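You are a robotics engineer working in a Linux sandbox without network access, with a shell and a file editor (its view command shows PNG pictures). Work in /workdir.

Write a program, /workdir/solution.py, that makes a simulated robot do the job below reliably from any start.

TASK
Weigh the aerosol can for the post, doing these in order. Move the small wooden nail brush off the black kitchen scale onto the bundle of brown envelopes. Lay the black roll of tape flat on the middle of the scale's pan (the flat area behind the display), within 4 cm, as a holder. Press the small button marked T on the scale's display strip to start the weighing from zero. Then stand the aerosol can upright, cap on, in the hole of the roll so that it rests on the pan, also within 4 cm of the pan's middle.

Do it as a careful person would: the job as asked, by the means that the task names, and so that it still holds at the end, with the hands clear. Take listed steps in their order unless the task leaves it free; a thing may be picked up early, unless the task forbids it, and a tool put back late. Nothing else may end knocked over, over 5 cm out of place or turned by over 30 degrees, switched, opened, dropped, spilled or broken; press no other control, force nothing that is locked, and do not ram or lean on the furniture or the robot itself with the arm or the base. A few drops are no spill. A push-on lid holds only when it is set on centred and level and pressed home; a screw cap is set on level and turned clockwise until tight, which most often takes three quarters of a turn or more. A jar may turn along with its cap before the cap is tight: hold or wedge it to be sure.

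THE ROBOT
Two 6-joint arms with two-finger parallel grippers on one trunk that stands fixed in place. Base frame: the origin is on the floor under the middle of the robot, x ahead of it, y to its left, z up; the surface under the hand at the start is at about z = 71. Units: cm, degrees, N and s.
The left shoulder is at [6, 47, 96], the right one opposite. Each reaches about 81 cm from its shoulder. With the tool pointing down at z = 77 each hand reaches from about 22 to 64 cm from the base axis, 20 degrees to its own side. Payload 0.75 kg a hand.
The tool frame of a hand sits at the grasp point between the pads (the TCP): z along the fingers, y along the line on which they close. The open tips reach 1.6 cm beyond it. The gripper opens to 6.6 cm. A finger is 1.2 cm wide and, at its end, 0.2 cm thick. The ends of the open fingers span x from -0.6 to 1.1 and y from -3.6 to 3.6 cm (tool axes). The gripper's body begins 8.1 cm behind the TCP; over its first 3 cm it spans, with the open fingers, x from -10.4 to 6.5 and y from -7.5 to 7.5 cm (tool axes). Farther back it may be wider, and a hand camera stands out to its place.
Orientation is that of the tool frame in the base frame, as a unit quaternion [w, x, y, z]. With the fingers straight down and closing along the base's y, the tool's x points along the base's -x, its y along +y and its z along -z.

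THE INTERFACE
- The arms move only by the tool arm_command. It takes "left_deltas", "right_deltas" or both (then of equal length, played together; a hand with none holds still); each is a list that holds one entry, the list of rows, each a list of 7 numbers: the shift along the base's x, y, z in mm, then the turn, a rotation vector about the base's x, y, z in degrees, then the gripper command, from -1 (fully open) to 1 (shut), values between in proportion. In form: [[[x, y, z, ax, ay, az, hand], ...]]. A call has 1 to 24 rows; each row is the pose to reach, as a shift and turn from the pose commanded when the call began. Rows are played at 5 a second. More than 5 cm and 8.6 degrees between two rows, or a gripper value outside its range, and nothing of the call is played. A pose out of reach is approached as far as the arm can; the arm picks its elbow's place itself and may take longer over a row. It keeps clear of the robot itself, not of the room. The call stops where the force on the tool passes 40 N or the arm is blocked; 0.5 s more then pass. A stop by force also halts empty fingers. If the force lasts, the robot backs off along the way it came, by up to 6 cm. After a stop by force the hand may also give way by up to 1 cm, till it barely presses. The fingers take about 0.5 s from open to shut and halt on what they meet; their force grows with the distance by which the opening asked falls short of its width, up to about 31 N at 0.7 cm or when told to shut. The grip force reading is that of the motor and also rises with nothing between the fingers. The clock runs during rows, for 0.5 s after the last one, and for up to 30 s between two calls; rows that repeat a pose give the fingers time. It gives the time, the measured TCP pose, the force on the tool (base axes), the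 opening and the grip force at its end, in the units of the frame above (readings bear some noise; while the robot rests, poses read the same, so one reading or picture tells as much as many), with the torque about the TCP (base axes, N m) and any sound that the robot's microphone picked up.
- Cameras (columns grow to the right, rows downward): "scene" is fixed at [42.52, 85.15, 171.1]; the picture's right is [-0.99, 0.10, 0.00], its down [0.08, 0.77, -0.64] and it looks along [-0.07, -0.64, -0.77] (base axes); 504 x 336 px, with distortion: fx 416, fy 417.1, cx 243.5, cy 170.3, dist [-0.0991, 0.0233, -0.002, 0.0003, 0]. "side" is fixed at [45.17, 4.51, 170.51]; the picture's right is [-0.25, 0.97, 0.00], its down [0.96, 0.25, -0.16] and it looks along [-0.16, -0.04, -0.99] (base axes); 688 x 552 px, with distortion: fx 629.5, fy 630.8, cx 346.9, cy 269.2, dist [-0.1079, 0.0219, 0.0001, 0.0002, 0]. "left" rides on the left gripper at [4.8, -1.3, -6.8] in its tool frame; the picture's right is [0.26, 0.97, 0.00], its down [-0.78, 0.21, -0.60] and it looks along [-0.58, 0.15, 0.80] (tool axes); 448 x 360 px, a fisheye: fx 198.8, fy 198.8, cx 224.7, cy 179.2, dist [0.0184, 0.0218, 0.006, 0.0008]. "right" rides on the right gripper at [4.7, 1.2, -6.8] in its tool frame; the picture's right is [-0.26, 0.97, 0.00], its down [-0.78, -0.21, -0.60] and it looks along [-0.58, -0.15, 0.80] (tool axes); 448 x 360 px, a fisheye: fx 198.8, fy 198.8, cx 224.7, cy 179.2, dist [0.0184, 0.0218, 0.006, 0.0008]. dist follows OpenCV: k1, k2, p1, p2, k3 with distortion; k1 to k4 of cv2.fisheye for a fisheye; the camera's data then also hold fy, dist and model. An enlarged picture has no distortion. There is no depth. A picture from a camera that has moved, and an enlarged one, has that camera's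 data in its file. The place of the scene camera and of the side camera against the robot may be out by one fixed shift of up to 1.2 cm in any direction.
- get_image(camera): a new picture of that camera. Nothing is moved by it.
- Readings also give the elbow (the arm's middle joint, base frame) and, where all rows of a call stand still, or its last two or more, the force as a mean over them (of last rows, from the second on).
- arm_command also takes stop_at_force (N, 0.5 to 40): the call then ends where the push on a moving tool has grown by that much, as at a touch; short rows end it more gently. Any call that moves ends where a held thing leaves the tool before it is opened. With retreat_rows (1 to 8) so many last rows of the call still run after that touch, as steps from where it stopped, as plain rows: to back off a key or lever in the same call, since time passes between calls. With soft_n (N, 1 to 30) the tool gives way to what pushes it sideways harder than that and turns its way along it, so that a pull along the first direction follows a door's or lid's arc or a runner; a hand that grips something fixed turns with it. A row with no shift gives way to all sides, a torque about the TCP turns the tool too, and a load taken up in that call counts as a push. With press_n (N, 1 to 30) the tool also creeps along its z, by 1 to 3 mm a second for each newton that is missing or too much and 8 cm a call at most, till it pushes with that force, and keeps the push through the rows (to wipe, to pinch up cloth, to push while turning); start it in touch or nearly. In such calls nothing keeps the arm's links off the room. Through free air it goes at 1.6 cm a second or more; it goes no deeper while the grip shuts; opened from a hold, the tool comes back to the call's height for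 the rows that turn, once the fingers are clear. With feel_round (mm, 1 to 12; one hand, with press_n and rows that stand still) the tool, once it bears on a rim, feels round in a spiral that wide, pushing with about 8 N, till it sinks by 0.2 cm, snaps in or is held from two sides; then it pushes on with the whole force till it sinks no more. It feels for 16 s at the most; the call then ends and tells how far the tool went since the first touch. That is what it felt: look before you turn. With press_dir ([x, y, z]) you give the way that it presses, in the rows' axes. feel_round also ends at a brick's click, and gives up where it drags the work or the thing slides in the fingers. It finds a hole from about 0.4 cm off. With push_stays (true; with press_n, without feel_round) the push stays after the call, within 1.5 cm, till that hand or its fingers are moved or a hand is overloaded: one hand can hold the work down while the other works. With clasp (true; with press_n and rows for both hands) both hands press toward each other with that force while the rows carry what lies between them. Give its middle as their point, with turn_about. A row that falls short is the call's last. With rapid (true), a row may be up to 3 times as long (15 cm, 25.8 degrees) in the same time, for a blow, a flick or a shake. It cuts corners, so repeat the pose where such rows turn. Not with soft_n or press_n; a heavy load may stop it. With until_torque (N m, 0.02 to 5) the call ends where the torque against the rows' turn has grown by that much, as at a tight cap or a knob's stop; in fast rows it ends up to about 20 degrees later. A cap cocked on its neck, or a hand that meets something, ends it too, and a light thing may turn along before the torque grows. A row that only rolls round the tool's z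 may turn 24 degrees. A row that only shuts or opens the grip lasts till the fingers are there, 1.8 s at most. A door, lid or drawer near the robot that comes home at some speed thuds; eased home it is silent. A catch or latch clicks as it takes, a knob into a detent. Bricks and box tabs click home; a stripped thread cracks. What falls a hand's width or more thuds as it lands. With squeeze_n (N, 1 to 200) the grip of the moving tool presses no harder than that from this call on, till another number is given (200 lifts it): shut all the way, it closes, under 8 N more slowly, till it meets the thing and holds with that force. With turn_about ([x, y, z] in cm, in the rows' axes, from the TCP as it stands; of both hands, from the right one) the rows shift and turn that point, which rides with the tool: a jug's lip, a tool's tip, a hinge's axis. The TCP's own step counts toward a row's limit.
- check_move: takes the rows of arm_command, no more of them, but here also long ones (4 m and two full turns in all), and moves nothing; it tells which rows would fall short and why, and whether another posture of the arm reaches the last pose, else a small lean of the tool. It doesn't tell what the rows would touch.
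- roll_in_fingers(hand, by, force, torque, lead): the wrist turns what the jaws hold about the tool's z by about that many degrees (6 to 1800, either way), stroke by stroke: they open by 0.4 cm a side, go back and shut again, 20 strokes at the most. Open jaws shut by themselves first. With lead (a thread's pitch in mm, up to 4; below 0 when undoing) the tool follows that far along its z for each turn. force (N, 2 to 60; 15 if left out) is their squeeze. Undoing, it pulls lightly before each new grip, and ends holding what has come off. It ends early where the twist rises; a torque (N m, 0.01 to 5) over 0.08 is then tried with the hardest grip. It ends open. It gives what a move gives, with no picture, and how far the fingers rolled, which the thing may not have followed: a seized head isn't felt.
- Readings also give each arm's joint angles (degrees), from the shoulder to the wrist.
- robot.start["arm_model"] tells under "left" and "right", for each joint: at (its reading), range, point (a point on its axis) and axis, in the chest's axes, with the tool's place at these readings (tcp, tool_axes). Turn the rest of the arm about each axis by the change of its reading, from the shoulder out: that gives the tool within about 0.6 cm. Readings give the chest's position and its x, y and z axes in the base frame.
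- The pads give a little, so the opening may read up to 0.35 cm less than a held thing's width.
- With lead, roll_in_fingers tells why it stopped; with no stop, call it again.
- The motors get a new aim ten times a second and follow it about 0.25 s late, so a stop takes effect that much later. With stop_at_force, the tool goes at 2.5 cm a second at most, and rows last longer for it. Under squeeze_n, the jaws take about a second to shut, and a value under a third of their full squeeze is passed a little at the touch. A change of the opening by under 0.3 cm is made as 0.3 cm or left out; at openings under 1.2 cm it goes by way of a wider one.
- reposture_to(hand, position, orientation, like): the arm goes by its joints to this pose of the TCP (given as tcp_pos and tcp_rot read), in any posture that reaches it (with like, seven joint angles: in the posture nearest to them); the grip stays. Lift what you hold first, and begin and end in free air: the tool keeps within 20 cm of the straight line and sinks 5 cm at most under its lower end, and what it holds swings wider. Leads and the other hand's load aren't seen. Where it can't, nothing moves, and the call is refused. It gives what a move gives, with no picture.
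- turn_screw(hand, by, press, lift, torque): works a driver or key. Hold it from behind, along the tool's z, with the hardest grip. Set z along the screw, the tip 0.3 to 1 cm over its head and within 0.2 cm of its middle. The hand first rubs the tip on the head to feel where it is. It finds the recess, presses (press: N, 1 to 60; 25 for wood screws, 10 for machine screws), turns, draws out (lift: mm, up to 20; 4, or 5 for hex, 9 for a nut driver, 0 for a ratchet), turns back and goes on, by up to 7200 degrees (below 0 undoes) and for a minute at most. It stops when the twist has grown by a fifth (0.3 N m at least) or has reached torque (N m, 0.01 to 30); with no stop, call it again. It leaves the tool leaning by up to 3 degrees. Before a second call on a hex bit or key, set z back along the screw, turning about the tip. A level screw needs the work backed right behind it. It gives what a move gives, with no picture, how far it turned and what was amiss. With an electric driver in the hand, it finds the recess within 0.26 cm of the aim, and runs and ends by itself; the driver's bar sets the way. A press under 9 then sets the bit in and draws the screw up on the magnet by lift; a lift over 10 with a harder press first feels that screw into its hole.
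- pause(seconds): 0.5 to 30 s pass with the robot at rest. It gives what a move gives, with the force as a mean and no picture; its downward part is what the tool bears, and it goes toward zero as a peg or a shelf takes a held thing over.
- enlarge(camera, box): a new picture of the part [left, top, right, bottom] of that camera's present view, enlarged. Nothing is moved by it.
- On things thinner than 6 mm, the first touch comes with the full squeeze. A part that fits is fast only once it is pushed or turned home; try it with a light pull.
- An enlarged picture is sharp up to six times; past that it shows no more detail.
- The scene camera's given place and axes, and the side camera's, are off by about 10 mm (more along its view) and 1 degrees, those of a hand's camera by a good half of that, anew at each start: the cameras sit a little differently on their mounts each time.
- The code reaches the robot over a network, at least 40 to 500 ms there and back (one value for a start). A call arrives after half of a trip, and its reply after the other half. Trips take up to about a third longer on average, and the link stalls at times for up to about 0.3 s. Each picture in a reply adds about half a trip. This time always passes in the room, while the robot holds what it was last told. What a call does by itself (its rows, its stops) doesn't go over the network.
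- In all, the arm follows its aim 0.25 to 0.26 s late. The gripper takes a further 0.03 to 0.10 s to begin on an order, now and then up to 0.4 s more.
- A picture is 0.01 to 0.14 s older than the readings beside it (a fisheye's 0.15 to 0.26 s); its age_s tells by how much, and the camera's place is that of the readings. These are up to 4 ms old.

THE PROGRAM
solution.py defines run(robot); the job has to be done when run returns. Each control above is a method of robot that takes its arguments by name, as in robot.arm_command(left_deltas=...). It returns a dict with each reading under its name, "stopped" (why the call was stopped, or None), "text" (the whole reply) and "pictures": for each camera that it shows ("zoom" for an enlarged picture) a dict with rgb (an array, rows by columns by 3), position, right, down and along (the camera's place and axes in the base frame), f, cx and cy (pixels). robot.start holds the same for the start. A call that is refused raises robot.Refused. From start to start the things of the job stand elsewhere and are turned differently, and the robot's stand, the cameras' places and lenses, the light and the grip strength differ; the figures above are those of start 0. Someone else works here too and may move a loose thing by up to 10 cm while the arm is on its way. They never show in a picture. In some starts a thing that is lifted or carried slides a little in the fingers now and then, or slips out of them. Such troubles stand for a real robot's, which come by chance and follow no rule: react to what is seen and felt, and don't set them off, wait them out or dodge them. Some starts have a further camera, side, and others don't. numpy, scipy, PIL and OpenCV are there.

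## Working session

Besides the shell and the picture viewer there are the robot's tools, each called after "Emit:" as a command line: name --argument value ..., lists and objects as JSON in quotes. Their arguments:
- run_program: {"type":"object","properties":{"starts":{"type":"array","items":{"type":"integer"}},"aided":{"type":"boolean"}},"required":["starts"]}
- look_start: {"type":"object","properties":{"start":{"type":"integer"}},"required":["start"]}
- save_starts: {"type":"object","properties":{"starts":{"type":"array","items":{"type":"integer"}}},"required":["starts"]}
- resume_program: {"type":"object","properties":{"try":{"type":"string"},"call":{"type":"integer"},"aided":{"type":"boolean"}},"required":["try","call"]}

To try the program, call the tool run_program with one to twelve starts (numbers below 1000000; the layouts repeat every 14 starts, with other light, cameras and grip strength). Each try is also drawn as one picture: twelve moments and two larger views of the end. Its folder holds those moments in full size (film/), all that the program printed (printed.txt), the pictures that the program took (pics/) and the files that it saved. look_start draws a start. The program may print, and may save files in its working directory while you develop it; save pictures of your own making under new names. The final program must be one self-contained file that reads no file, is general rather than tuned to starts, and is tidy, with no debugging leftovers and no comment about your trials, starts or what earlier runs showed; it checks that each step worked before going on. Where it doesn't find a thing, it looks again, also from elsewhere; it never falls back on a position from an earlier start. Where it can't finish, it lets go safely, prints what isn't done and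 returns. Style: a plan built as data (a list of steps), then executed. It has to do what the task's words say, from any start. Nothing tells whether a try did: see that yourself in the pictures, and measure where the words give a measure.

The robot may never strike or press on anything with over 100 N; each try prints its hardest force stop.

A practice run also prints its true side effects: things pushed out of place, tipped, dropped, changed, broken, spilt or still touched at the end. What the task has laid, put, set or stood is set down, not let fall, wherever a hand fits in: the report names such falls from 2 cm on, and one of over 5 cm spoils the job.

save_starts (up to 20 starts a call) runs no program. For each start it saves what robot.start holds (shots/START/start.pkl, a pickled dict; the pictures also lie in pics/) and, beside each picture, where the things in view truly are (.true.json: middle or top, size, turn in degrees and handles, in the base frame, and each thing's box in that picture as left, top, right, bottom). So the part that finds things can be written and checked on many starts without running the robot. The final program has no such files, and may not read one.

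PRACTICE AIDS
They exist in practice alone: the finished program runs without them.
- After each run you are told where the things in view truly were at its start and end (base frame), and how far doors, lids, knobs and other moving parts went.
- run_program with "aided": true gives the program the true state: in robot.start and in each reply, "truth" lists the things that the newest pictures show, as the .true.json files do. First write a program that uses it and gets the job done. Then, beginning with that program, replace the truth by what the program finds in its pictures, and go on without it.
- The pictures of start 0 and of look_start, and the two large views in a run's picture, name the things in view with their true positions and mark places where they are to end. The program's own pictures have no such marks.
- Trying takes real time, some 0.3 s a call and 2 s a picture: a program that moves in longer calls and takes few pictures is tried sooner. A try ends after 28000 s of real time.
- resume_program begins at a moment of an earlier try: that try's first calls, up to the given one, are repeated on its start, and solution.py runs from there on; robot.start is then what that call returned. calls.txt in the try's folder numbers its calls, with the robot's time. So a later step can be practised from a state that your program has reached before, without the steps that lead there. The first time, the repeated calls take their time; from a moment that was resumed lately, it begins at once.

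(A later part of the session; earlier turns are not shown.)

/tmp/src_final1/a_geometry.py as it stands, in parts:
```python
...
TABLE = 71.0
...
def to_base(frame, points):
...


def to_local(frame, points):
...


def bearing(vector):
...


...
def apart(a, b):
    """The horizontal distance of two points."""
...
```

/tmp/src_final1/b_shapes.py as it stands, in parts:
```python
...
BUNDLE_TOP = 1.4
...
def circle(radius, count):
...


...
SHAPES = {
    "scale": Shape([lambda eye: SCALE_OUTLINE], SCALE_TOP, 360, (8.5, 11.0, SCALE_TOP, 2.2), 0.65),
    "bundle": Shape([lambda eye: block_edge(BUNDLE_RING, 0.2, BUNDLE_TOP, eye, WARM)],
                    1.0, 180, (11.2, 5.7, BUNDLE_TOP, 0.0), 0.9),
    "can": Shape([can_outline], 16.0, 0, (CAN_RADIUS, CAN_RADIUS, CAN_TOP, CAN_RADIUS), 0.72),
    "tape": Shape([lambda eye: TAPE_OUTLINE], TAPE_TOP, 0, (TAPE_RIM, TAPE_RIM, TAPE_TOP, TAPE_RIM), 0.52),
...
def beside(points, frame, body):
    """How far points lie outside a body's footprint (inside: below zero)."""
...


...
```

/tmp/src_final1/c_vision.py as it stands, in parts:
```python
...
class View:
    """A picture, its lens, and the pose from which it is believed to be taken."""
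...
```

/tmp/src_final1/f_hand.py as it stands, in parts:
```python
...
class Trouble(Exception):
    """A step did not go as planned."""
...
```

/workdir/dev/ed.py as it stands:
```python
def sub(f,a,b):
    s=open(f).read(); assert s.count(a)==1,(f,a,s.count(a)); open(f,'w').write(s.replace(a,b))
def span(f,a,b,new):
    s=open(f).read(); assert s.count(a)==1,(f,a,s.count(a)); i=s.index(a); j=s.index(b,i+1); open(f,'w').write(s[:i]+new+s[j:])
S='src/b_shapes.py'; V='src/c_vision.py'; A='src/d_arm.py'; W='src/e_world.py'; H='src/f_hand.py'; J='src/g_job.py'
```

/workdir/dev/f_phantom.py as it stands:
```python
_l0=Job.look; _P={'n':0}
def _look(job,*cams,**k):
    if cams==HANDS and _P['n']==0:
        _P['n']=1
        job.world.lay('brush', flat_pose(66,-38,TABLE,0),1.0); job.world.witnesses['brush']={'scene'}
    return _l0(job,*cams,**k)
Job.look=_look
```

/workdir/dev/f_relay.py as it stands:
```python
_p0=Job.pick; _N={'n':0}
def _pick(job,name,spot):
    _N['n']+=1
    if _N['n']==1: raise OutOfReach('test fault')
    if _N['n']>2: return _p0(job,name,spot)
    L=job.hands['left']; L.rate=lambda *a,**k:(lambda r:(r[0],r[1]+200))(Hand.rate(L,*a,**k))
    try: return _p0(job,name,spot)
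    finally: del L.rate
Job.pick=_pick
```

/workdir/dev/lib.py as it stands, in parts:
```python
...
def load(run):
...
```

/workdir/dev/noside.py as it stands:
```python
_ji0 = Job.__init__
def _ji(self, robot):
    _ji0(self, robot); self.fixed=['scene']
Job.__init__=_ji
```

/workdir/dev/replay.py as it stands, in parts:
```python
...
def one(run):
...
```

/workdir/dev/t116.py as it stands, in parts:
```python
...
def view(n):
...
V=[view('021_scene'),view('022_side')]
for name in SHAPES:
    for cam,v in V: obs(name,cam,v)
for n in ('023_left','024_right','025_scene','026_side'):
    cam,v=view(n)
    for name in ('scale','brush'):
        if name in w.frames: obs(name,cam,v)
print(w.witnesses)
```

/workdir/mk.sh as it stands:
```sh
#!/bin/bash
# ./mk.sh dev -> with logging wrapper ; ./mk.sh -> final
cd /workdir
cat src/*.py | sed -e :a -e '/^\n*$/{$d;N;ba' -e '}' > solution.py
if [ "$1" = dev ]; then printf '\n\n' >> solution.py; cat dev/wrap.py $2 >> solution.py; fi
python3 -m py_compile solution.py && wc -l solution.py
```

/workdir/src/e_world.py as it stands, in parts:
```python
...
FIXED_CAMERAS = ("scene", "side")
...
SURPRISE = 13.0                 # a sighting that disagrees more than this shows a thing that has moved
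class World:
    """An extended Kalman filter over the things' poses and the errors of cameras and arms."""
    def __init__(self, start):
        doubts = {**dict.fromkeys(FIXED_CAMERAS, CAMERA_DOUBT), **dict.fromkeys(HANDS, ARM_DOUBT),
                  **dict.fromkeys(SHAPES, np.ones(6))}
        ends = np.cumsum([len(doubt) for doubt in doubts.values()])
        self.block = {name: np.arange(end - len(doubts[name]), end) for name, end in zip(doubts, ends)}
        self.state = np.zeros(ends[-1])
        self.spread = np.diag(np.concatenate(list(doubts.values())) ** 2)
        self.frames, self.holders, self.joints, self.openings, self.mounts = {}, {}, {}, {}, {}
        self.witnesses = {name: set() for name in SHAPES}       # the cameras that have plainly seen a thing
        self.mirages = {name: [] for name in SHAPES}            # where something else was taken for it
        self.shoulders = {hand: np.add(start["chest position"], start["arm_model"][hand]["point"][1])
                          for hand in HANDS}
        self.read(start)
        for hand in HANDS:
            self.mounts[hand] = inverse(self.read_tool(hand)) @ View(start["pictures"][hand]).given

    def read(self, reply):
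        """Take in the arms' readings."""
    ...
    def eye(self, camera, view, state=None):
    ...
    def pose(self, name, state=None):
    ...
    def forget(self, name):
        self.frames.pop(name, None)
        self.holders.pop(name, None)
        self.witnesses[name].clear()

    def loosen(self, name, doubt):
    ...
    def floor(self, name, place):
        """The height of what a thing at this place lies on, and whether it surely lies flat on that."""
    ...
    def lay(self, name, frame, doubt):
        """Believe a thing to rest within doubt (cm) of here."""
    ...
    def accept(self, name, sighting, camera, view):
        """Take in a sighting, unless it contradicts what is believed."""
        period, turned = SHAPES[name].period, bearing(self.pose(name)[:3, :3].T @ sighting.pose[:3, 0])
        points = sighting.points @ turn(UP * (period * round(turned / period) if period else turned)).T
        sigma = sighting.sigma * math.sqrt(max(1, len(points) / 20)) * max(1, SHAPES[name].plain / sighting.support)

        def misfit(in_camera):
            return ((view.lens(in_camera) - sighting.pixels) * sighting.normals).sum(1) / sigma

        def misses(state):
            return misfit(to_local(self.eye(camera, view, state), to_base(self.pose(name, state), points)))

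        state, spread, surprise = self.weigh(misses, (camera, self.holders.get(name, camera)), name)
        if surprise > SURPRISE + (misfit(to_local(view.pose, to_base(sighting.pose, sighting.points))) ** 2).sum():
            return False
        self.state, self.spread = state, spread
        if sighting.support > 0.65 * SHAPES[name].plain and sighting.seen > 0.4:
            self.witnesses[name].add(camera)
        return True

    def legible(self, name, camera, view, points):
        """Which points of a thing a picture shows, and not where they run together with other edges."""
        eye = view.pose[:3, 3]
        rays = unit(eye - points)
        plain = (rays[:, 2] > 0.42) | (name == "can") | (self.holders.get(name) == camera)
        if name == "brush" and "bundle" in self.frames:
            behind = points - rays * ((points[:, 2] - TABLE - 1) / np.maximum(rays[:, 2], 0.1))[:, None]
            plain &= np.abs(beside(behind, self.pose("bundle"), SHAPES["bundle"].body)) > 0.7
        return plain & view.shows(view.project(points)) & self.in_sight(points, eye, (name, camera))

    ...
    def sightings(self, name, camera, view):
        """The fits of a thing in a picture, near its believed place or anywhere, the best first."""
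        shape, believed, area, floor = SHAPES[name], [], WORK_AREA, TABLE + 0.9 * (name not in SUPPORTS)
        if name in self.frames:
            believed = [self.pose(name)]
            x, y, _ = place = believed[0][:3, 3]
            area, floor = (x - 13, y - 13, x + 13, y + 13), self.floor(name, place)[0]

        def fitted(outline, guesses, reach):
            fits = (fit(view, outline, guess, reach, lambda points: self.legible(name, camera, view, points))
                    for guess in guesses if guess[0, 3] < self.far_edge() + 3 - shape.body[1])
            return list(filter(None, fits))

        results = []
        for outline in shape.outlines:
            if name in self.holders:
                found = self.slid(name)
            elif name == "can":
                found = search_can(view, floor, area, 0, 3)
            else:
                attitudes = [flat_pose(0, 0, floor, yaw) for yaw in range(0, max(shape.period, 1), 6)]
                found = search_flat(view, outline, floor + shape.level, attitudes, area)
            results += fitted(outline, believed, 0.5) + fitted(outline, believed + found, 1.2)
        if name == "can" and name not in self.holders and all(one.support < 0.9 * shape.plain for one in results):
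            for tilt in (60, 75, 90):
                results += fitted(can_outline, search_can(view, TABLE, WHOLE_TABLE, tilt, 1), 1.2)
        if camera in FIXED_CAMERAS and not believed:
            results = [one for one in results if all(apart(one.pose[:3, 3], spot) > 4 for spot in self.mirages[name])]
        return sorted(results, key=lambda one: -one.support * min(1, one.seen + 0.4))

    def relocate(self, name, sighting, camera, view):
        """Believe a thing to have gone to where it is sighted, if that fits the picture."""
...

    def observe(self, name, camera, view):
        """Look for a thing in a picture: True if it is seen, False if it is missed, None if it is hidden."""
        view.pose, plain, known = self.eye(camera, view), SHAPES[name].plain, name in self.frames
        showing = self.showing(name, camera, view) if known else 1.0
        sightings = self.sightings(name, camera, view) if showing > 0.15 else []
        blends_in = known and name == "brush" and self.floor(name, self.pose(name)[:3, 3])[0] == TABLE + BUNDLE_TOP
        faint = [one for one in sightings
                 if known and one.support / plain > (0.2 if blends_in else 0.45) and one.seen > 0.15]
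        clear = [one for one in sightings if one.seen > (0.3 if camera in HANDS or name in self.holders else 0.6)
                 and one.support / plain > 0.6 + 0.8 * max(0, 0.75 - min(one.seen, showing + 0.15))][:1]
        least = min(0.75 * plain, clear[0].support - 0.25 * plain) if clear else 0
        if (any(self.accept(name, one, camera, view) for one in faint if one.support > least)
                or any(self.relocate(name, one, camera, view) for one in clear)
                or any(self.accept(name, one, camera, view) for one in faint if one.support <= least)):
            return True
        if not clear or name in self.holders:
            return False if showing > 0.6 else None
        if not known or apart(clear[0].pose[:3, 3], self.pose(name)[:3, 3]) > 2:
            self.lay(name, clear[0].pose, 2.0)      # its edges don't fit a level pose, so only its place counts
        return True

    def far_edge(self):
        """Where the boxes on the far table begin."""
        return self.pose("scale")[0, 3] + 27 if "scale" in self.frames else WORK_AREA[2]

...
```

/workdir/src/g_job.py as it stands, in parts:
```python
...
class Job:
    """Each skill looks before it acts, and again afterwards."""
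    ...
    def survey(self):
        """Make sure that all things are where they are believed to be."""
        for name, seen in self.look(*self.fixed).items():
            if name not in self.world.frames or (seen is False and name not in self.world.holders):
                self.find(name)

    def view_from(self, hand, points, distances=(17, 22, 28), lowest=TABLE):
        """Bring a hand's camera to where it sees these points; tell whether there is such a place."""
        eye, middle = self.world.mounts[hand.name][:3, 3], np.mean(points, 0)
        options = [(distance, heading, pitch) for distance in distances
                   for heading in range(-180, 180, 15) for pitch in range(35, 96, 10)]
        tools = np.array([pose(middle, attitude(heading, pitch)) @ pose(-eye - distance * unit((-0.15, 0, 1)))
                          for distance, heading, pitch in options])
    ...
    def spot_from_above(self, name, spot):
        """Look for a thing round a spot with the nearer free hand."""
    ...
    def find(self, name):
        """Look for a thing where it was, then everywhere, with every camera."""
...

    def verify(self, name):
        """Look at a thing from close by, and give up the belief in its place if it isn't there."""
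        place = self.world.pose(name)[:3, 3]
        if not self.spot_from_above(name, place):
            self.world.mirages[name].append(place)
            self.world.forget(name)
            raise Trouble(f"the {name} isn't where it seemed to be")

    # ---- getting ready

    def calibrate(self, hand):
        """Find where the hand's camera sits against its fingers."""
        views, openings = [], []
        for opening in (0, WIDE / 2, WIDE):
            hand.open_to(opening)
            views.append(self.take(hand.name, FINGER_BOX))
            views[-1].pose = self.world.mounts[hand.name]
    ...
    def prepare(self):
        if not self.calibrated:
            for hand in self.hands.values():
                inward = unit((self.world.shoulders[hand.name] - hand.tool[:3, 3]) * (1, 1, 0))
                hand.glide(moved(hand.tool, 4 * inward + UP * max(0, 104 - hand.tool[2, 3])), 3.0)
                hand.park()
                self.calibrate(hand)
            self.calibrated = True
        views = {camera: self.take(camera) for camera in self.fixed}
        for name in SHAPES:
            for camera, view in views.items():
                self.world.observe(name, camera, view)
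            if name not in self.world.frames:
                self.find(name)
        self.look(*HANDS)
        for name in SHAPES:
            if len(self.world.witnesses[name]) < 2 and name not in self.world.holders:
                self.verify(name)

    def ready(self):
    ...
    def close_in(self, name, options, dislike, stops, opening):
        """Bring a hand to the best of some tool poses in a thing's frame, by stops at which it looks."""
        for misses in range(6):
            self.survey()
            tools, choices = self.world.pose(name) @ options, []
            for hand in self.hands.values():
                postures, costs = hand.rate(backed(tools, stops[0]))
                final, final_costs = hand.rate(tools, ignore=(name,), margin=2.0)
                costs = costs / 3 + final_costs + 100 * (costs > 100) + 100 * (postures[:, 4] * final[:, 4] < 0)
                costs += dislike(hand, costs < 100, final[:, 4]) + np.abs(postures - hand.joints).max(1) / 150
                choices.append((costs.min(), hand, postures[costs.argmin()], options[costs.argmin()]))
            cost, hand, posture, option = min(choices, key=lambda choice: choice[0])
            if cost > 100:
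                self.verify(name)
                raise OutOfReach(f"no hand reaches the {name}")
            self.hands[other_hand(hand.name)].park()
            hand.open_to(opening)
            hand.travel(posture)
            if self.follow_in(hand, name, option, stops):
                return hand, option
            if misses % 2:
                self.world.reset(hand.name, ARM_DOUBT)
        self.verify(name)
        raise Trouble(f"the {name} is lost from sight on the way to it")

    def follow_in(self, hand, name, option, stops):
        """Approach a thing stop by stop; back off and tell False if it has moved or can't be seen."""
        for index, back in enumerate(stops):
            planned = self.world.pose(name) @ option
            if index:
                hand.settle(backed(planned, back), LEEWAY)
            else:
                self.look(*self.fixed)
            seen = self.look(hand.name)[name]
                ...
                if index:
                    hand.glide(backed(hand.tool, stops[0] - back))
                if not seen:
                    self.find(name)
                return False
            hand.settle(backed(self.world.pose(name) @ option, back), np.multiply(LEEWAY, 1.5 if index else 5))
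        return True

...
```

```bash
cd /workdir && cat dev/lib.py && cat > /tmp/v16.py <<'EOF'
exec(open('/workdir/dev/lib.py').read())
P=load('039_start16')
ims=[]
for i in (32,37,44):
    p=P[i]; im=p['pic']['rgb'][:,:,::-1].copy()
    f=6; x0,y0=270,195
    im=cv2.resize(im[y0:y0+70,x0:x0+95],None,fx=f,fy=f,interpolation=cv2.INTER_CUBIC)
    for k,(r,px,c,s) in p['marks'].items():
        if k=='brush':
            for x,y in px: cv2.circle(im,(int((x-x0+.5)*f),int((y-y0+.5)*f)),2,(0,255,0),-1)
    ims.append(im)
    w=World.__new__(World); w.__dict__.update(pickle.loads(p['world']))
    v=View(p['pic']); v.pose=w.eye('scene',v)
    print(i,w.pose('brush')[:3,3], w.witnesses['brush'], [(s.pose[:3,3].round(1).tolist(),round(bearing(s.pose[:3,0])),round(s.support/SHAPES['brush'].plain,2),round(s.seen,2)) for s in w.sightings('brush','scene',v)])
cv2.imwrite('/tmp/m.png',np.hstack(ims))
EOF
python3 /tmp/v16.py
```

```text
import sys,pickle,time,json,glob,os
exec(''.join(open(f).read() for f in sorted(glob.glob('/workdir/src/*.py'))))
sys.path.insert(0,'/workdir/dev')
from mont import mont
np.set_printoptions(precision=2,suppress=True,linewidth=200)
NAMES={'scale':'kitchen scale','bundle':'bundle of envelopes','brush':'nail brush','tape':'duct tape','can':'air freshener can'}
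def truth_poses(T):
    if isinstance(T,list): T={t['name']:t for t in T}
    return {k:flat_pose(*T[n]['centre'][:2],T[n]['foot_top_z'][0],T[n]['yaw']) for k,n in NAMES.items() if n in T}
def rtool(st,h):
    q=st[h+'_tcp_rot']; return pose(st[h+'_tcp_pos'],Rotation.from_quat(list(q[1:])+list(q[:1])).as_matrix())
def rq(st,h): return np.array(st[h+'_joint angles'])[[0,1,3,4,5,6]]*((-1,1,1,-1,1,-1) if h=='left' else 1)
def bright(rgb): return (255*(np.asarray(rgb,float)[:,:,::-1]/255.)**0.7).astype(np.uint8).copy()
def load(run):
    return pickle.load(open(f'/workdir/runs/{run}/pics.pkl','rb'))
def restore(p):
    """world as it was when picture p was taken, and the view"""
    w=World.__new__(World); w.witnesses={n:set() for n in SHAPES}; w.mirages={n:[] for n in SHAPES}; w.__dict__.update(pickle.loads(p['world'])); v=View(p['pic']); cam=p['cam']
    v.pose=w.eye(cam,v)
    if cam in HANDS: mask_fingers(v,w.tool(cam),w.openings[cam])
    return w,v
def wrap(angle, period=360): return (angle + period / 2) % period - period / 2
32 [53.75 22.8  72.33] {'scene', 'left', 'right'} [([56.3, 14.5, 72.0], 70, np.float64(0.55), np.float64(0.72)), ([51.9, 13.9, 72.7], 170, np.float64(0.38), np.float64(0.52)), ([53.9, 23.0, 72.1], 78, np.float64(0.29), np.float64(1.0)), ([53.9, 22.8, 73.4], 80, np.float64(0.25), np.float64(1.0)), ([53.9, 22.8, 73.4], 80, np.float64(0.25), np.float64(1.0)), ([51.4, 14.0, 72.9], 168, np.float64(0.12), np.float64(0.52)), ([56.8, 15.2, 72.3], 73, np.float64(0.06), np.float64(0.65)), ([53.7, 22.7, 72.2], 80, np.float64(0.05), np.float64(1.0)), ([53.7, 22.7, 72.2], 80, np.float64(0.05), np.float64(1.0)), ([57.7, 30.7, 72.4], 163, np.float64(0.01), np.float64(0.48))]
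37 [53.79 22.86 72.35] {'scene', 'left', 'right'} [([57.0, 16.0, 71.9], 65, np.float64(0.6), np.float64(0.85)), ([52.3, 14.0, 72.6], 165, np.float64(0.46), np.float64(0.41)), ([53.9, 22.9, 72.2], 78, np.float64(0.28), np.float64(1.0)), ([53.8, 22.8, 73.3], 80, np.float64(0.27), np.float64(1.0)), ([53.9, 22.8, 73.4], 80, np.float64(0.27), np.float64(1.0)), ([51.7, 14.0, 72.6], 167, np.float64(0.14), np.float64(0.41)), ([56.7, 15.1, 72.3], 74, np.float64(0.09), np.float64(0.83)), ([53.7, 22.7, 72.2], 79, np.float64(0.05), np.float64(1.0)), ([53.7, 22.7, 72.2], 79, np.float64(0.05), np.float64(1.0)), ([57.8, 30.8, 72.4], 162, np.float64(0.0), np.float64(0.39))]
44 [54.28 16.47 67.32] {'scene', 'left', 'right'} [([56.6, 16.1, 71.6], 71, np.float64(0.49), np.float64(0.8)), ([52.2, 13.9, 72.5], 168, np.float64(0.41), np.float64(0.43)), ([53.9, 22.8, 73.3], 80, np.float64(0.24), np.float64(1.0)), ([60.7, 27.1, 72.5], 75, np.float64(0.14), np.float64(0.61)), ([51.4, 13.9, 72.9], 168, np.float64(0.12), np.float64(0.52)), ([57.1, 15.2, 72.1], 65, np.float64(0.02), np.float64(0.8))]
```

View /tmp/m.png

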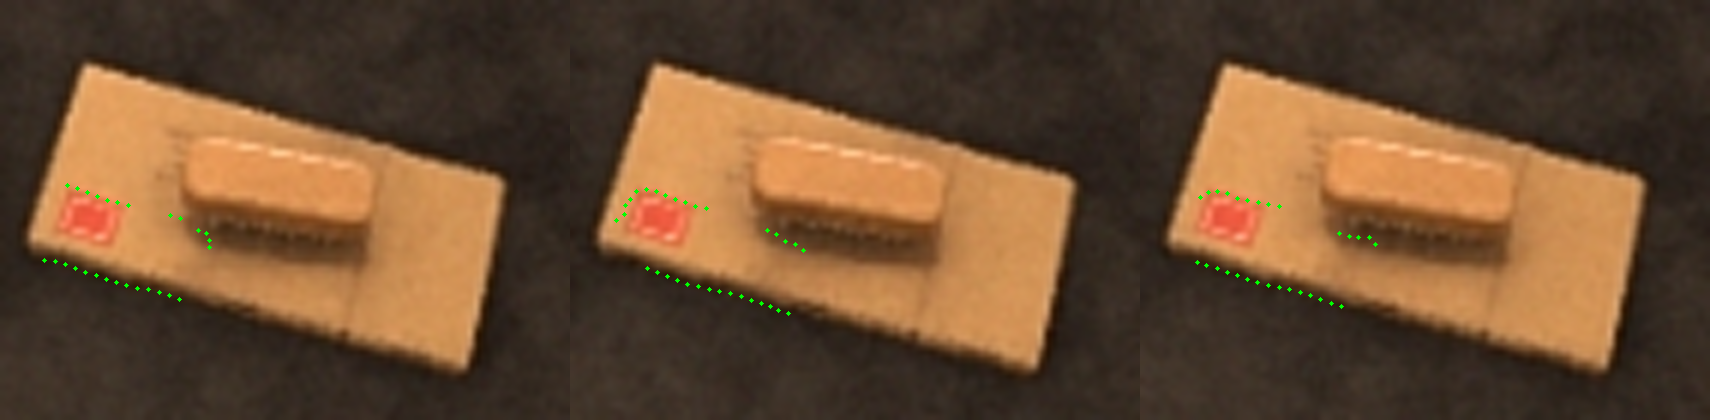

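```bash
cd /workdir && cp -r src /tmp/src_ctx7a && cat > /tmp/e1.py <<'EOF'
exec(open('dev/ed.py').read())
sub(W,'''        self.witnesses = {name: set() for name in SHAPES}       # the cameras that have plainly seen a thing
        self.mirages = {name: [] for name in SHAPES}            # where something else was taken for it
''','''        self.rumours = {}                               # for a thing in a new place: the one camera that saw it there
        self.mirages = {name: [] for name in SHAPES}    # where something else was taken for a thing
''')
sub(W,'''        self.frames.pop(name, None)
        self.holders.pop(name, None)
        self.witnesses[name].clear()
''','''        for beliefs in (self.frames, self.holders, self.rumours):
            beliefs.pop(name, None)
''')
sub(W,'''        if surprise > SURPRISE + (misfit(to_local(view.pose, to_base(sighting.pose, sighting.points))) ** 2).sum():
            return False
        self.state, self.spread = state, spread
        if sighting.support > 0.65 * SHAPES[name].plain and sighting.seen > 0.4:
            self.witnesses[name].add(camera)
''','''        surprise -= (misfit(to_local(view.pose, to_base(sighting.pose, sighting.points))) ** 2).sum()
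        if surprise > SURPRISE or self.pose(name, state)[2, 3] < TABLE - 1.5:
            return False
        self.state, self.spread = state, spread
        if sighting.support > 0.65 * SHAPES[name].plain and sighting.seen > 0.4 and self.rumours.get(name) != camera:
            self.rumours.pop(name, None)
''')
sub(W,'''            behind = points - rays * ((points[:, 2] - TABLE - 1) / np.maximum(rays[:, 2], 0.1))[:, None]
            plain &= np.abs(beside(behind, self.pose("bundle"), SHAPES["bundle"].body)) > 0.7
''','''            for height in (TABLE + 0.2, TABLE + 1.2):
                behind = points - rays * ((points[:, 2] - height) / np.maximum(rays[:, 2], 0.1))[:, None]
                plain &= np.abs(beside(behind, self.pose("bundle"), SHAPES["bundle"].body)) > 0.6
''')
sub(W,'''        if camera in FIXED_CAMERAS and not believed:
            results = [one for one in results if all(apart(one.pose[:3, 3], spot) > 4 for spot in self.mirages[name])]
''','')
span(W,'    def observe(self, name, camera, view):','    def far_edge(self):','''    def convinces(self, name, sighting, camera, showing):
        """Whether a sighting is clear enough to show a thing in a new place."""
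        if camera in FIXED_CAMERAS and name not in self.holders:
            if sighting.seen < 0.6 or any(apart(sighting.pose[:3, 3], spot) < 4 for spot in self.mirages[name]):
                return False
        unseen = max(0, 0.75 - min(sighting.seen, showing + 0.15))
        return sighting.seen > 0.3 and sighting.support / SHAPES[name].plain > 0.6 + 0.8 * unseen

    def observe(self, name, camera, view):
        """Look for a thing in a picture: True if it is seen, False if it is missed, None if it is hidden."""
        view.pose, plain, known = self.eye(camera, view), SHAPES[name].plain, name in self.frames
        before, showing = (self.pose(name)[:3, 3], self.showing(name, camera, view)) if known else (np.zeros(3), 1.0)
        sightings = self.sightings(name, camera, view) if showing > 0.15 else []
        blends_in = name == "brush" and name not in self.rumours and self.floor(name, before)[0] == TABLE + BUNDLE_TOP
        enough, benefit = (0.2, 0.6) if blends_in else (0.45, 0.25)     # what a sighting in the old place needs
        faint = [one for one in sightings if known and one.support > enough * plain and one.seen > 0.15]
        clear = [one for one in sightings if self.convinces(name, one, camera, showing)][:1]
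        least = min(0.75 * plain, clear[0].support - benefit * plain) if clear else 0
        if not (any(self.accept(name, one, camera, view) for one in faint if one.support > least)
                or any(self.relocate(name, one, camera, view) for one in clear)
                or any(self.accept(name, one, camera, view) for one in faint if one.support <= least)):
            if not clear or name in self.holders:
                return False if showing > 0.6 else None
            if apart(clear[0].pose[:3, 3], before) > 2:
                self.lay(name, clear[0].pose, 2.0)      # its edges don't fit a level pose, so only its place counts
        if name not in self.holders and apart(self.pose(name)[:3, 3], before) > 2.5:
            self.rumours[name] = camera
        return True

''')
sub(J,'''            if name not in self.world.frames or (seen is False and name not in self.world.holders):
                self.find(name)

''','''            if name not in self.world.frames or (seen is False and name not in self.world.holders):
                self.find(name)
        self.verify(*self.doubted())

    def doubted(self):
        """The things whose place needs a closer look, once both hands are free for that."""
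        return [] if self.world.holders else list(self.world.rumours)

''')
span(J,'    def verify(self, name):','    # ---- getting ready','''    def verify(self, *names):
        """Look at things from close by, and give up the belief in the place of one that isn't there."""
        for name in names:
            place = self.world.pose(name)[:3, 3]
            seen = self.spot_from_above(name, place)
            self.world.rumours.pop(name, None)
            if not seen or apart(self.world.pose(name)[:3, 3], place) > 4:
                self.world.mirages[name].append(place)
            if not seen:
                self.world.forget(name)
                raise Trouble(f"the {name} isn't where it seemed to be")

''')
sub(J,'''        for name in SHAPES:
            if len(self.world.witnesses[name]) < 2 and name not in self.world.holders:
                self.verify(name)

    def ready(self):
        return self.calibrated and all(name in self.world.frames for name in SHAPES)
''','''        self.verify(*self.doubted())

    def ready(self):
        return self.calibrated and all(name in self.world.frames for name in SHAPES) and not self.doubted()
''')
sub(J,'''        self.verify(name)
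        raise Trouble(f"the {name} is lost from sight on the way to it")''','''        raise Trouble(f"the {name} is lost from sight on the way to it")''')
sub(J,'''                if not seen:
                    self.find(name)
                return False''','''                if not seen:
                    self.verify(name)
                return False''')
EOF
python3 /tmp/e1.py && sed -i 's/w.witnesses={n:set() for n in SHAPES};/w.rumours={};/' dev/lib.py dev/t116.py && sed -i "s/job.world.witnesses\['brush'\]={'scene'}/job.world.rumours['brush']='scene'/" dev/f_phantom.py && sed -i 's/print(w.witnesses)/print(w.rumours)/' dev/t116.py && cat dev/replay.py dev/fake.py
```

```text
# open-loop replay of the logged pictures through the present World; prints anomalies
exec(open('dev/lib.py').read())
from multiprocessing import Pool
VERB=os.environ.get('V')
def one(run):
    P=pickle.load(open(run+'/pics.pkl','rb')); C=pickle.load(open(run+'/calls.pkl','rb')); st=pickle.load(open(run+'/start.pkl','rb'))
    w=World(st); done=0; out=[]; errs=[]; puts=[]; grip={h:-1 for h in HANDS}; stats=[]
    _put=w.put
    def put(n,*a,**k): puts.append(n); _put(n,*a,**k)
    w.put=put
    for i,p in enumerate(P):
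        lw=pickle.loads(p['world'])
        for n,kw,r in C[done:p['call']]:
            if 'left_tcp_pos' not in r or n in ('get_image','enlarge'): continue
            for h in HANDS:
                if h+'_deltas' not in kw: continue
                g=kw[h+'_deltas'][0][-1][6]; held=[k for k,v in w.holders.items() if v==h]
                if g>.9 and grip[h]<.9 and r[h+'_opening']>.5 and len(w.frames)==5:
                    k=min(('brush','tape','can'),key=lambda k:outside(w.tool(h)[:3,3],w.pose(k),SHAPES[k].body)); w.put(k,w.pose(k),six(.4,4),h)
                elif held and g<.9: w.lay(held[0],w.pose(held[0]),1.0)
                elif held: w.loosen(held[0],SLIDE)
                grip[h]=g
            w.read(r)
        done=p['call']; cam=p['cam']
        if p['box'] and cam in HANDS: continue
        w.mounts=lw['mounts']; v=View(p['pic']); v.pose=w.eye(cam,v)
        if cam in HANDS: mask_fingers(v,w.tool(cam),w.openings[cam])
        T=C[p['call']-1][2].get('truth',[]); T={t['name']:t for t in T}
        for n in SHAPES:
            if n not in w.frames and cam in HANDS: continue
            known=n in w.frames; before=w.pose(n)[:3,3] if known else None; puts.clear(); r=w.observe(n,cam,v); t=T.get(NAMES[n])
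            if n not in w.frames or t is None: continue
            e=to_base(w.pose(n),(0,0,{'can':19.5}.get(n,SHAPES[n].body[2])/2))-t['centre']
            if r: errs.append(e)
            off=np.median(errs[-25:],0) if errs else 0*e; e=e-off*(1,1,0); tilt=between(w.pose(n)[:3,2],UP)
            stats.append((n,cam in HANDS,n in w.holders,r,np.linalg.norm(e)))
            tag=('H' if n in w.holders else '')+n
            if VERB and n in VERB: print(i,cam,tag,r,puts,e,'tilt %.0f/%s'%(tilt,t['tilt']))
            if r is False: out.append(f'{i}{cam[:2]}:{tag} miss')
            elif known and puts and np.linalg.norm(w.pose(n)[:3,3]-before)>.8: out.append(f'{i}{cam[:2]}:{tag} jump{np.linalg.norm(w.pose(n)[:3,3]-before):.1f}/e{np.linalg.norm(e):.1f}')
            elif r and i>9 and (np.linalg.norm(e)>1.0 or abs(tilt-t['tilt'])>8): out.append(f"{i}{cam[:2]}:{tag} e{np.linalg.norm(e):.1f} t{tilt:.0f}/{t['tilt']}")
    return run,out,stats
if __name__=='__main__':
    runs=sorted(sum((glob.glob('runs/'+a) for a in sys.argv[1:]),[])); ST=[]
    for run,out,stats in Pool(2).imap(one,runs):
        ST+=stats
        if out: print(run[5:],len(out),'; '.join(out)[:int(os.environ.get('W',260))])
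    for n in SHAPES:
        for held in (0,1):
            s=[x for x in ST if x[0]==n and x[2]==held]
            if s: print(n,'held' if held else '',len(s),'miss',sum(x[3] is False for x in s),'err',np.percentile([x[4] for x in s if x[3]],(50,95,99.5)),end=' | ')
# kinematic dry run without pictures: checks planning on all layouts
exec(open('dev/lib.py').read())
class Fake:
    class Refused(Exception): pass
    def __init__(s,st): s.start=st; s.r={k:v for k,v in st.items() if k!='pictures'}; s.n=0
def dry(s,verbose=False,shift=None):
    st=pickle.load(open(f'shots/{s}/start.pkl','rb')); T={}
    for f in glob.glob(f'shots/{s}/pics/*.true.json'):
        for t in json.load(open(f))['things']: T[t['name']]=t
    TP=truth_poses(T); job=Job(Fake(st)); w=job.world; out=[]
    if shift: shift(TP)
    for n in SHAPES: w.lay(n,TP[n],1)
    def follow(h,postures,pace=0):
        path=dense([h.joints,*postures],2); a=w.arm(h.name)
        g=w.clearance(h.name,path,PALM_BALLS,(h.load,)); sp=np.linalg.norm(a.links(path)[2]-a.shoulder,axis=1)
        goal=np.array(postures[-1])
        h.heard='click'
        w.joints[h.name]=goal; out.append((g.min(),sp.max(),np.abs(path[:,4]).min(),between(h.tool[:3,2],UP)-90 if h.load else np.nan))
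        if verbose: print('  ',h.name,len(postures),h.tool[:3,3],goal.round(),'gap %.1f span %.1f'%(g.min(),sp.max()),'top %.0f'%a.links(path)[0][:,2,3].max(),'pitch %.0f'%(between(h.tool[:3,2],UP)-90))
    def flip(h,p):
        if verbose: print('   flip',h.tool[:3,3],w.arm(h.name).tool(p)[:3,3])
        w.joints[h.name]=p
    def open_to(h,o): w.openings[h.name]=o if o else cur[0]
    cur=[0]
    Hand.follow=follow; Hand.flip_wrist=flip; Hand.open_to=open_to; Job.look=lambda j,*c,at=None:{n:True for n in SHAPES}; Job.take=lambda *a:None
    globals()['display_shows_zero']=lambda *a:True
    res=''
    for h in job.hands.values(): h.park()
    for n,wd in (('brush',3.5),('tape',2),('tare',0),('can',5.6),('park',0)):
        cur[0]=wd; t=time.time(); out.clear()
        if verbose: print(n)
        try:
            if n=='tare': job.tare()
            elif n=='park': [h.park() for h in job.hands.values()]
            else: job.move(n)
            o=np.array(out); res+=f'| {n[:2]} g {o[:,0].min():.1f} sp {o[:,1].max():.0f} p {np.nanmean(np.r_[o[:,3],o[-1:,3] if n not in CARGO else []]) if n in CARGO else 0:.0f} '
        except Trouble as e: res+=f'| {n} {e}'; break
    return res
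if __name__=='__main__':
    for s in sys.argv[1:] or range(14): print(s,dry(s,len(sys.argv)==2))
```

```bash
cd /workdir && cat > /tmp/e2.py <<'EOF'
exec(open('dev/ed.py').read())
sub(W,'''        enough, benefit = (0.2, 0.6) if blends_in else (0.45, 0.25)     # what a sighting in the old place needs
        faint = [one for one in sightings if known and one.support > enough * plain and one.seen > 0.15]
        clear = [one for one in sightings if self.convinces(name, one, camera, showing)][:1]
        least = min(0.75 * plain, clear[0].support - benefit * plain) if clear else 0
''','''        faint = [one for one in sightings
                 if known and one.support / plain > (0.2 if blends_in else 0.45) and one.seen > 0.15]
        clear = [one for one in sightings if self.convinces(name, one, camera, showing)][:1]
        lead = 0.6 if blends_in and camera in FIXED_CAMERAS else 0.25       # what a new place needs over the old one
        least = min(0.75 * plain, clear[0].support - lead * plain) if clear else 0
''')
sub('dev/replay.py',"            if r is False: out.append","            if known and i>9 and n in w.rumours and np.linalg.norm(w.pose(n)[:3,3]-before)>2.5: out.append(f'{i}{cam[:2]}:{tag} RUMOUR e{np.linalg.norm(e):.1f}')\n            elif r is False: out.append")
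EOF
python3 /tmp/e2.py && time W=300 python3 dev/replay.py '039_*'
```

```text
039_start15 20 10ri:scale e2.0 t0/0; 10ri:can e1.3 t0/0; 11ri:can e1.0 t0/0; 18le:brush e2.9 t0/1; 22sc:brush miss; 23sc:brush miss; 27sc:brush miss; 32sc:brush miss; 33sc:brush miss; 39sc:brush miss; 40sc:brush miss; 45sc:brush miss; 48sc:brush miss; 49le:brush miss; 51le:brush miss; 53le:brush miss; 55le:brush m
039_start16 19 24sc:Htape e2.6 t5/0; 26sc:tape RUMOUR e0.4; 54le:brush miss; 58le:brush miss; 62le:brush miss; 66le:brush miss; 68le:brush miss; 69sc:brush miss; 70sc:brush miss; 72ri:brush e0.4 t0/77; 73le:brush jump1.4/e1.1; 74le:brush e1.1 t0/77; 75ri:brush e1.1 t0/77; 76sc:brush e1.4 t0/77; 77sc:brush e1.5 t0/
039_start19 7 10sc:brush e5.2 t0/0; 11le:can miss; 11le:brush RUMOUR e0.1; 14le:can miss; 15le:can miss; 16le:can miss; 18le:can miss
039_start20 1 43sc:Hcan jump3.5/e0.2
039_start22 8 26sc:Htape miss; 30ri:brush jump1.2/e1.6; 31sc:brush e1.6 t0/0; 32sc:brush e1.5 t0/0; 38sc:brush e1.4 t0/0; 39sc:brush e1.5 t0/0; 44sc:brush e1.3 t0/0; 58sc:brush e1.4 t0/0
039_start23 3 23sc:brush RUMOUR e1.0; 43ri:bundle miss; 49ri:bundle jump0.9/e0.8
039_start24 1 14le:brush RUMOUR e0.1
039_start25 1 7le:bundle jump2.5/e2.1
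039_start26 3 13le:brush RUMOUR e0.3; 16le:can miss; 20le:can miss
scale  621 miss 0 err [0.08 0.34 1.37] | bundle  676 miss 1 err [0.2  0.68 1.9 ] | can  544 miss 7 err [0.16 0.58 1.44] | can held 132 miss 0 err [0.18 0.38 0.46] | tape  615 miss 0 err [0.1  0.56 1.16] | tape held 50 miss 1 err [0.28 0.65 2.19] | brush  630 miss 23 err [0.32 1.39 2.84] | brush held 46 miss 0 err [0.23 0.42 0.55] | 
real	3m18.252s
user	5m51.732s
sys	0m4.947s
```

```bash
cd /workdir && for s in 15; do grep -E " p(6|7|8|9|10|11|1[2-9]|2[0-3]) .*brush|verify|put brush" runs/039_start$s/log.txt | cut -c1-130; done; V=brush python3 dev/replay.py 039_start15 | head -20 | cut -c1-130; grep -E " p(6|7|8|9|10|11|14) .*(brush|can)|verify" runs/039_start19/log.txt | cut -c1-130
```

```text
  23.4    put brush [34.41  4.48 72.8 ] 
  23.4   p6 scene brush True 1.03/1.00 [34.89  4.74 72.8 ] err [-2.81 -0.66  0.  ] tilt 0/0
  23.4   p9 left brush True 0.94/1.00 [37.07  5.74 72.8 ] err [-0.63  0.34  0.  ] tilt 0/0
  23.4 == verify tape
  27.2   p12 scene brush True 1.03/1.00 [37.68  5.33 72.8 ] err [-0.02 -0.07  0.  ] tilt 0/0
  35.0   p13 scene brush True 0.98/0.76 [37.69  5.35 72.8 ] err [-0.01 -0.05  0.  ] tilt 0/0
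  35.0   p14 left brush True 1.08/1.00 [38.14  5.09 72.79] err [ 0.44 -0.31 -0.01] tilt 0/0
  38.2   p15 left brush True 1.08/1.00 [38.13  5.08 72.79] err [ 0.43 -0.32 -0.01] tilt 0/0
  40.9   p16 left brush True 1.04/1.00 [38.14  5.08 72.8 ] err [ 0.44 -0.31 -0.  ] tilt 0/0
  40.9    put brush [38.14  5.08 72.8 ] left
  45.8   p17 scene brush True 1.07/0.22 [38.32  4.94 75.53] err [ 0.42 -0.03 -0.07] tilt 1/1
  45.8   p18 left brush True 1.09/0.74 [38.33  4.8  75.63] err [ 0.45 -0.21 -0.07] tilt 1/1
  51.4   p19 left brush True 0.95/0.63 [40.1  35.96 76.59] err [ 0.29 -0.2   0.29] tilt 1/2
  54.3   p20 left brush True 0.79/0.67 [40.26 36.41 73.59] err [ 0.34 -0.18  0.19] tilt 1/2
  56.8    put brush [40.32 36.48 72.4 ] 
  60.7   p21 left brush True 0.70/0.89 [40.29 36.44 72.42] err [ 0.29 -0.26  0.02] tilt 0/0
  60.7   p22 scene brush True 0.81/0.87 [40.22 36.48 72.46] err [ 0.22 -0.22  0.06] tilt 0/0
  68.4   p23 scene brush True 0.91/0.93 [40.2  36.46 72.48] err [ 0.2  -0.24  0.08] tilt 0/0
6 scene brush True ['brush'] [ 0.07 -0.09  0.  ] tilt 0/0
7 scene brush True [] [ 0.06 -0.02  0.01] tilt 0/0
8 right brush None [] [ 1.76 -0.21  0.  ] tilt 0/0
9 left brush True [] [2.67 0.43 0.  ] tilt 0/0
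10 right brush None [] [1.43 0.35 0.01] tilt 0/0
11 right brush True [] [0.74 0.25 0.01] tilt 0/0
12 scene brush True [] [0.45 0.09 0.01] tilt 0/0
13 scene brush True [] [0.17 0.06 0.02] tilt 0/0
14 left brush True [] [ 0.61 -0.15  0.  ] tilt 0/0
15 left brush True [] [ 0.46 -0.16 -0.01] tilt 0/0
16 left brush True [] [ 0.45 -0.15  0.  ] tilt 0/0
17 scene brush None [] [ 0.16  0.21 -2.8 ] tilt 0/1
18 left brush True ['brush'] [ 0.08  0.25 -2.9 ] tilt 0/1
19 left brush None [] [ -2.05 -30.94  -3.49] tilt 0/2
20 left brush None [] [ -2.2  -31.28  -0.59] tilt 0/2
21 left brush None [] [ -2.29 -31.33   0.41] tilt 0/0
22 scene brush False [] [ -2.28 -31.31   0.41] tilt 0/0
23 scene brush False [] [ -2.28 -31.31   0.41] tilt 0/0
24 right brush None [] [ -2.21 -31.18   0.41] tilt 0/0
25 right brush None [] [ -2.17 -31.16   0.41] tilt 0/0
  20.2   p6 scene can True 1.06/1.00 [ 59.55 -23.98  71.  ] err [-0.95  0.82  0.05] tilt 0/0
  20.2   p6 scene brush True 0.91/1.00 [37.6  -6.09 72.8 ] err [-1.1   0.51  0.  ] tilt 0/0
  20.2   p7 left brush True 0.98/1.00 [38.52 -6.36 72.8 ] err [-0.18  0.24 -0.  ] tilt 0/0
  20.2   p8 right can True 1.03/1.00 [ 60.93 -24.84  70.99] err [ 0.42 -0.03  0.04] tilt 0/0
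  20.2   p8 right brush True 0.90/1.00 [38.85 -6.92 72.82] err [ 0.15 -0.32  0.02] tilt 0/0
  20.2   p9 scene can True 1.09/1.00 [ 60.89 -24.9   70.98] err [ 0.38 -0.09  0.03] tilt 0/0
  20.2   p9 scene brush True 0.91/1.00 [38.87 -6.89 72.83] err [ 0.18 -0.28  0.03] tilt 0/0
  29.1   p10 scene can True 1.09/1.00 [ 60.88 -24.91  70.98] err [ 0.36 -0.1   0.03] tilt 0/0
  29.1   p10 scene brush True 0.95/0.93 [38.86 -6.89 72.83] err [ 3.16 -4.29  0.03] tilt 0/0
  29.1   p11 left can False 0.26/1.00 [ 60.3  -24.88  70.98] err [-0.21 -0.07  0.03] tilt 0/0
  29.1   p11 left brush True 1.08/0.78 [35.42 -2.6  72.84] err [-0.28 -0.    0.04] tilt 0/0
  33.9   p14 left can False 0.26/1.00 [ 60.32 -24.84  70.97] err [-0.21 -0.04  0.02] tilt 0/0
  33.9   p14 left brush True 1.02/1.00 [35.32 -2.65 72.86] err [-0.38 -0.04  0.06] tilt 0/0Exception ignored on flushing sys.stdout:
BrokenPipeError: [Errno 32] Broken pipe
```

```bash
cd /workdir && cat dev/t_fuzz.py && time python3 dev/t_fuzz.py 0 6 2>&1 | tail -12 | cut -c1-200; python3 dev/t116.py | tail -8 | cut -c1-220; ./mk.sh dev dev/noside.py
```

```text
# control-flow fuzz: no pictures, random troubles; must never crash and should end with free hands
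exec(open('dev/lib.py').read())
import random,traceback,io,contextlib
class Fake:
    class Refused(Exception): pass
    def __init__(s,st): s.start=st
    def pause(s,seconds): return None
def fuzz(seed):
    R=random.Random(seed); s=seed%14; p=R.choice([0.01,0.03,0.1]); miss=R.choice([0.0,0.03,0.15])
    st=pickle.load(open(f'shots/{s}/start.pkl','rb')); T={}
    for f in glob.glob(f'shots/{s}/pics/*.true.json'):
        for t in json.load(open(f))['things']: T[t['name']]=t
    TP=truth_poses(T); gone={}; jobs=[]
    def follow(h,postures,pace=0):
        w=h.world; path=dense([h.joints,*postures],2); h.heard='click'
        if R.random()<p:
            w.joints[h.name]=path[R.randrange(len(path))]
            if h.load and R.random()<0.4: w.openings[h.name]=0
            raise Trouble('stop')
        w.joints[h.name]=np.array(postures[-1])
        if h.load and R.random()<p: w.put(h.load,R.choice(w.slid(h.load)[:3]),six(1,5),h.name)
    def flip(h,q): h.world.joints[h.name]=q
    def open_to(h,o): h.world.openings[h.name]=o if o or not h.load else {'brush':3.5,'tape':2,'can':5.6}[h.load]
    def observe(w,n,c,v):
        if n in w.frames and n not in w.holders: TP[n]=w.pose(n)
        if gone.get(n,0)>0: gone[n]-=1; return False
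        if R.random()<miss/8: gone[n]=R.choice([2,6,12,25,60]); return False
        if n not in w.frames: w.lay(n,TP[n],1)
        return True
    _read=World.read
    World.read=lambda w,r:_read(w,r) if r else None
    Hand.follow=follow; Hand.flip_wrist=flip; Hand.open_to=open_to; World.observe=observe; Job.take=lambda *a:None; Job.calibrate=lambda *a:None
    globals()['display_shows_zero']=lambda *a:R.random()>2*p
    out=io.StringIO()
    try:
        with contextlib.redirect_stdout(out): run(Fake(st))
    except Exception: print(seed,'CRASH',traceback.format_exc()[-500:])
    finally: World.read=_read
    L=out.getvalue().splitlines(); nd=[l for l in L if l.startswith('Not')]
    if nd: print(seed,p,miss,len(L),nd[0][10:40],'| HELD' if 'what is held' in nd[-1] else '|',[l for l in L if l.startswith('Trouble')][-1:])
for seed in range(int(sys.argv[1]),int(sys.argv[2])): fuzz(seed)
print('done')
1 0.01 0.15 16 find the things | ['Trouble: the brush is nowhere to be seen']
done
left brush True [([38.1, 10.7, 73.0], 15, np.float64(0.91), np.float64(0.54)), ([38.2, 10.7, 73.0], 15, np.float64(0.91), np.float64(0.54)), ([38.3, 10.5, 72.8], 19, np.float64(0.9), np.float64(0.54))] [38.15 10.61 72.82
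right scale True [([40.2, 1.9, 71.3], -90, np.float64(1.24), np.float64(0.64)), ([40.4, 5.3, 70.5], -88, np.float64(0.66), np.float64(0.64)), ([39.9, -3.6, 70.8], -98, np.float64(0.56), np.float64(0.59))] [41.09  5.07 71
right brush True [([37.8, 10.0, 73.3], 18, np.float64(1.04), np.float64(1.0)), ([37.8, 10.0, 73.3], 18, np.float64(1.03), np.float64(1.0)), ([37.7, 9.8, 73.4], 20, np.float64(1.01), np.float64(1.0))] [38.15  9.81 72.83]
scene scale True [([41.2, 4.7, 71.2], -90, np.float64(1.28), np.float64(0.86)), ([41.2, 4.7, 71.2], -90, np.float64(1.28), np.float64(0.86)), ([41.2, 4.7, 71.2], -90, np.float64(1.28), np.float64(0.86))] [41.22  4.62 70.
scene brush True [([37.6, 9.1, 71.8], 14, np.float64(0.88), np.float64(1.0)), ([37.8, 9.4, 72.2], 14, np.float64(0.83), np.float64(1.0)), ([37.8, 9.4, 72.3], 14, np.float64(0.81), np.float64(1.0))] [38.18  9.8  72.83]
side scale True [([41.3, 4.6, 70.2], -90, np.float64(0.8), np.float64(0.97)), ([41.3, 4.6, 70.2], -90, np.float64(0.8), np.float64(0.97)), ([41.3, 4.6, 70.2], -90, np.float64(0.8), np.float64(0.97))] [41.2   4.61 70.98]
side brush True [([38.2, 9.8, 72.6], 15, np.float64(1.14), np.float64(1.0)), ([38.2, 9.8, 72.6], 15, np.float64(1.14), np.float64(1.0)), ([38.2, 9.8, 72.4], 14, np.float64(1.14), np.float64(1.0))] [38.13  9.8  72.83]
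{}
1662 solution.py
real	0m52.526s
user	0m51.143s
sys	0m0.153s
```

Emit:
run_program --starts '[16]' --aided true

```text
start 16: the program ran to its end; ended at 184 s after 119 calls; force stops 0; side effects: none; picture: runs/040_start16/film.png
truly, at the start (base frame, cm): nail brush middle [43.5, -3.1, 74.5], turned 95.0 degrees; bundle of envelopes middle [53.3, 22.5, 71.7], turned -109.0 degrees; duct tape middle [41.4, -29.4, 73.4], turned 97.0 degrees; kitchen scale pan top [48.8, 0.0, 72.8], turned -90.0 degrees; kitchen scale tare button middle [38.4, -5.5, 72.9], slid to -0.0 (shut 0.0, open 0.2); air freshener can middle [69.4, -17.2, 80.7], turned 128.0 degrees; lid middle [69.4, -17.2, 90.0], turned 128.0 degrees; kitchen scale middle [47.0, 0.0, 71.9], turned -90.0 degrees; front short carton flap middle [82.5, -27.1, 85.5], turned to -0.0 degrees (shut 0.0, open 160.0)
truly, at the end (base frame, cm): nail brush middle [53.3, 22.5, 74.1], turned 80.0 degrees; bundle of envelopes middle [53.3, 22.5, 71.7], turned -109.0 degrees; duct tape middle [48.7, -0.2, 75.2], turned 58.0 degrees; kitchen scale pan top [48.8, 0.0, 72.8], turned -90.0 degrees; kitchen scale tare button middle [38.4, -5.5, 72.9], slid to -0.0 (shut 0.0, open 0.2); air freshener can middle [48.7, -0.2, 82.5], turned 156.0 degrees
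truly, parts that move: kitchen scale tare button slides from 0 (shut) to 2 (open) mm: -0 at the start, -0 to 2 on the way, -0 at the end; front short carton flap turns from 0 (shut) to 160 (open) degrees: -0 at the start, -0 to -0 on the way, -0 at the end; shoe box lid turns from 0 (shut) to 165 (open) degrees: -0 at the start, -0 to -0 on the way, -0 at the end; left long carton flap turns from 0 (shut) to 160 (open) degrees: 0 at the start, 0 to 0 on the way, 0 at the end; right long carton flap turns from 0 (shut) to 160 (open) degrees: 0 at the start, 0 to 0 on the way, 0 at the end
t 183.7 cpu 29 calls 119 pics 60 troubles 0
```

```bash
cd /workdir && cat > dev/f_phantom2.py <<'EOF'
_s0=Job.survey; _P2={'n':0}
def _survey(job):
    if 'tape' in job.placed and not job.world.holders and _P2['n']==0:
        _P2['n']=1; w=job.world; _lk=job.look
        def look(*c,**k):
            r=_lk(*c,**k); b=w.pose('bundle'); w.lay('brush', b@pose((7.5,-2.5,1.4)),1.0); w.rumours['brush']='scene'; del job.look; return r
        job.look=look
    return _s0(job)
Job.survey=_survey
EOF
cat dev/noside.py dev/f_relay.py dev/f_phantom2.py > /tmp/f_both.py; ./mk.sh dev /tmp/f_both.py
```

```text
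1680 solution.py
```

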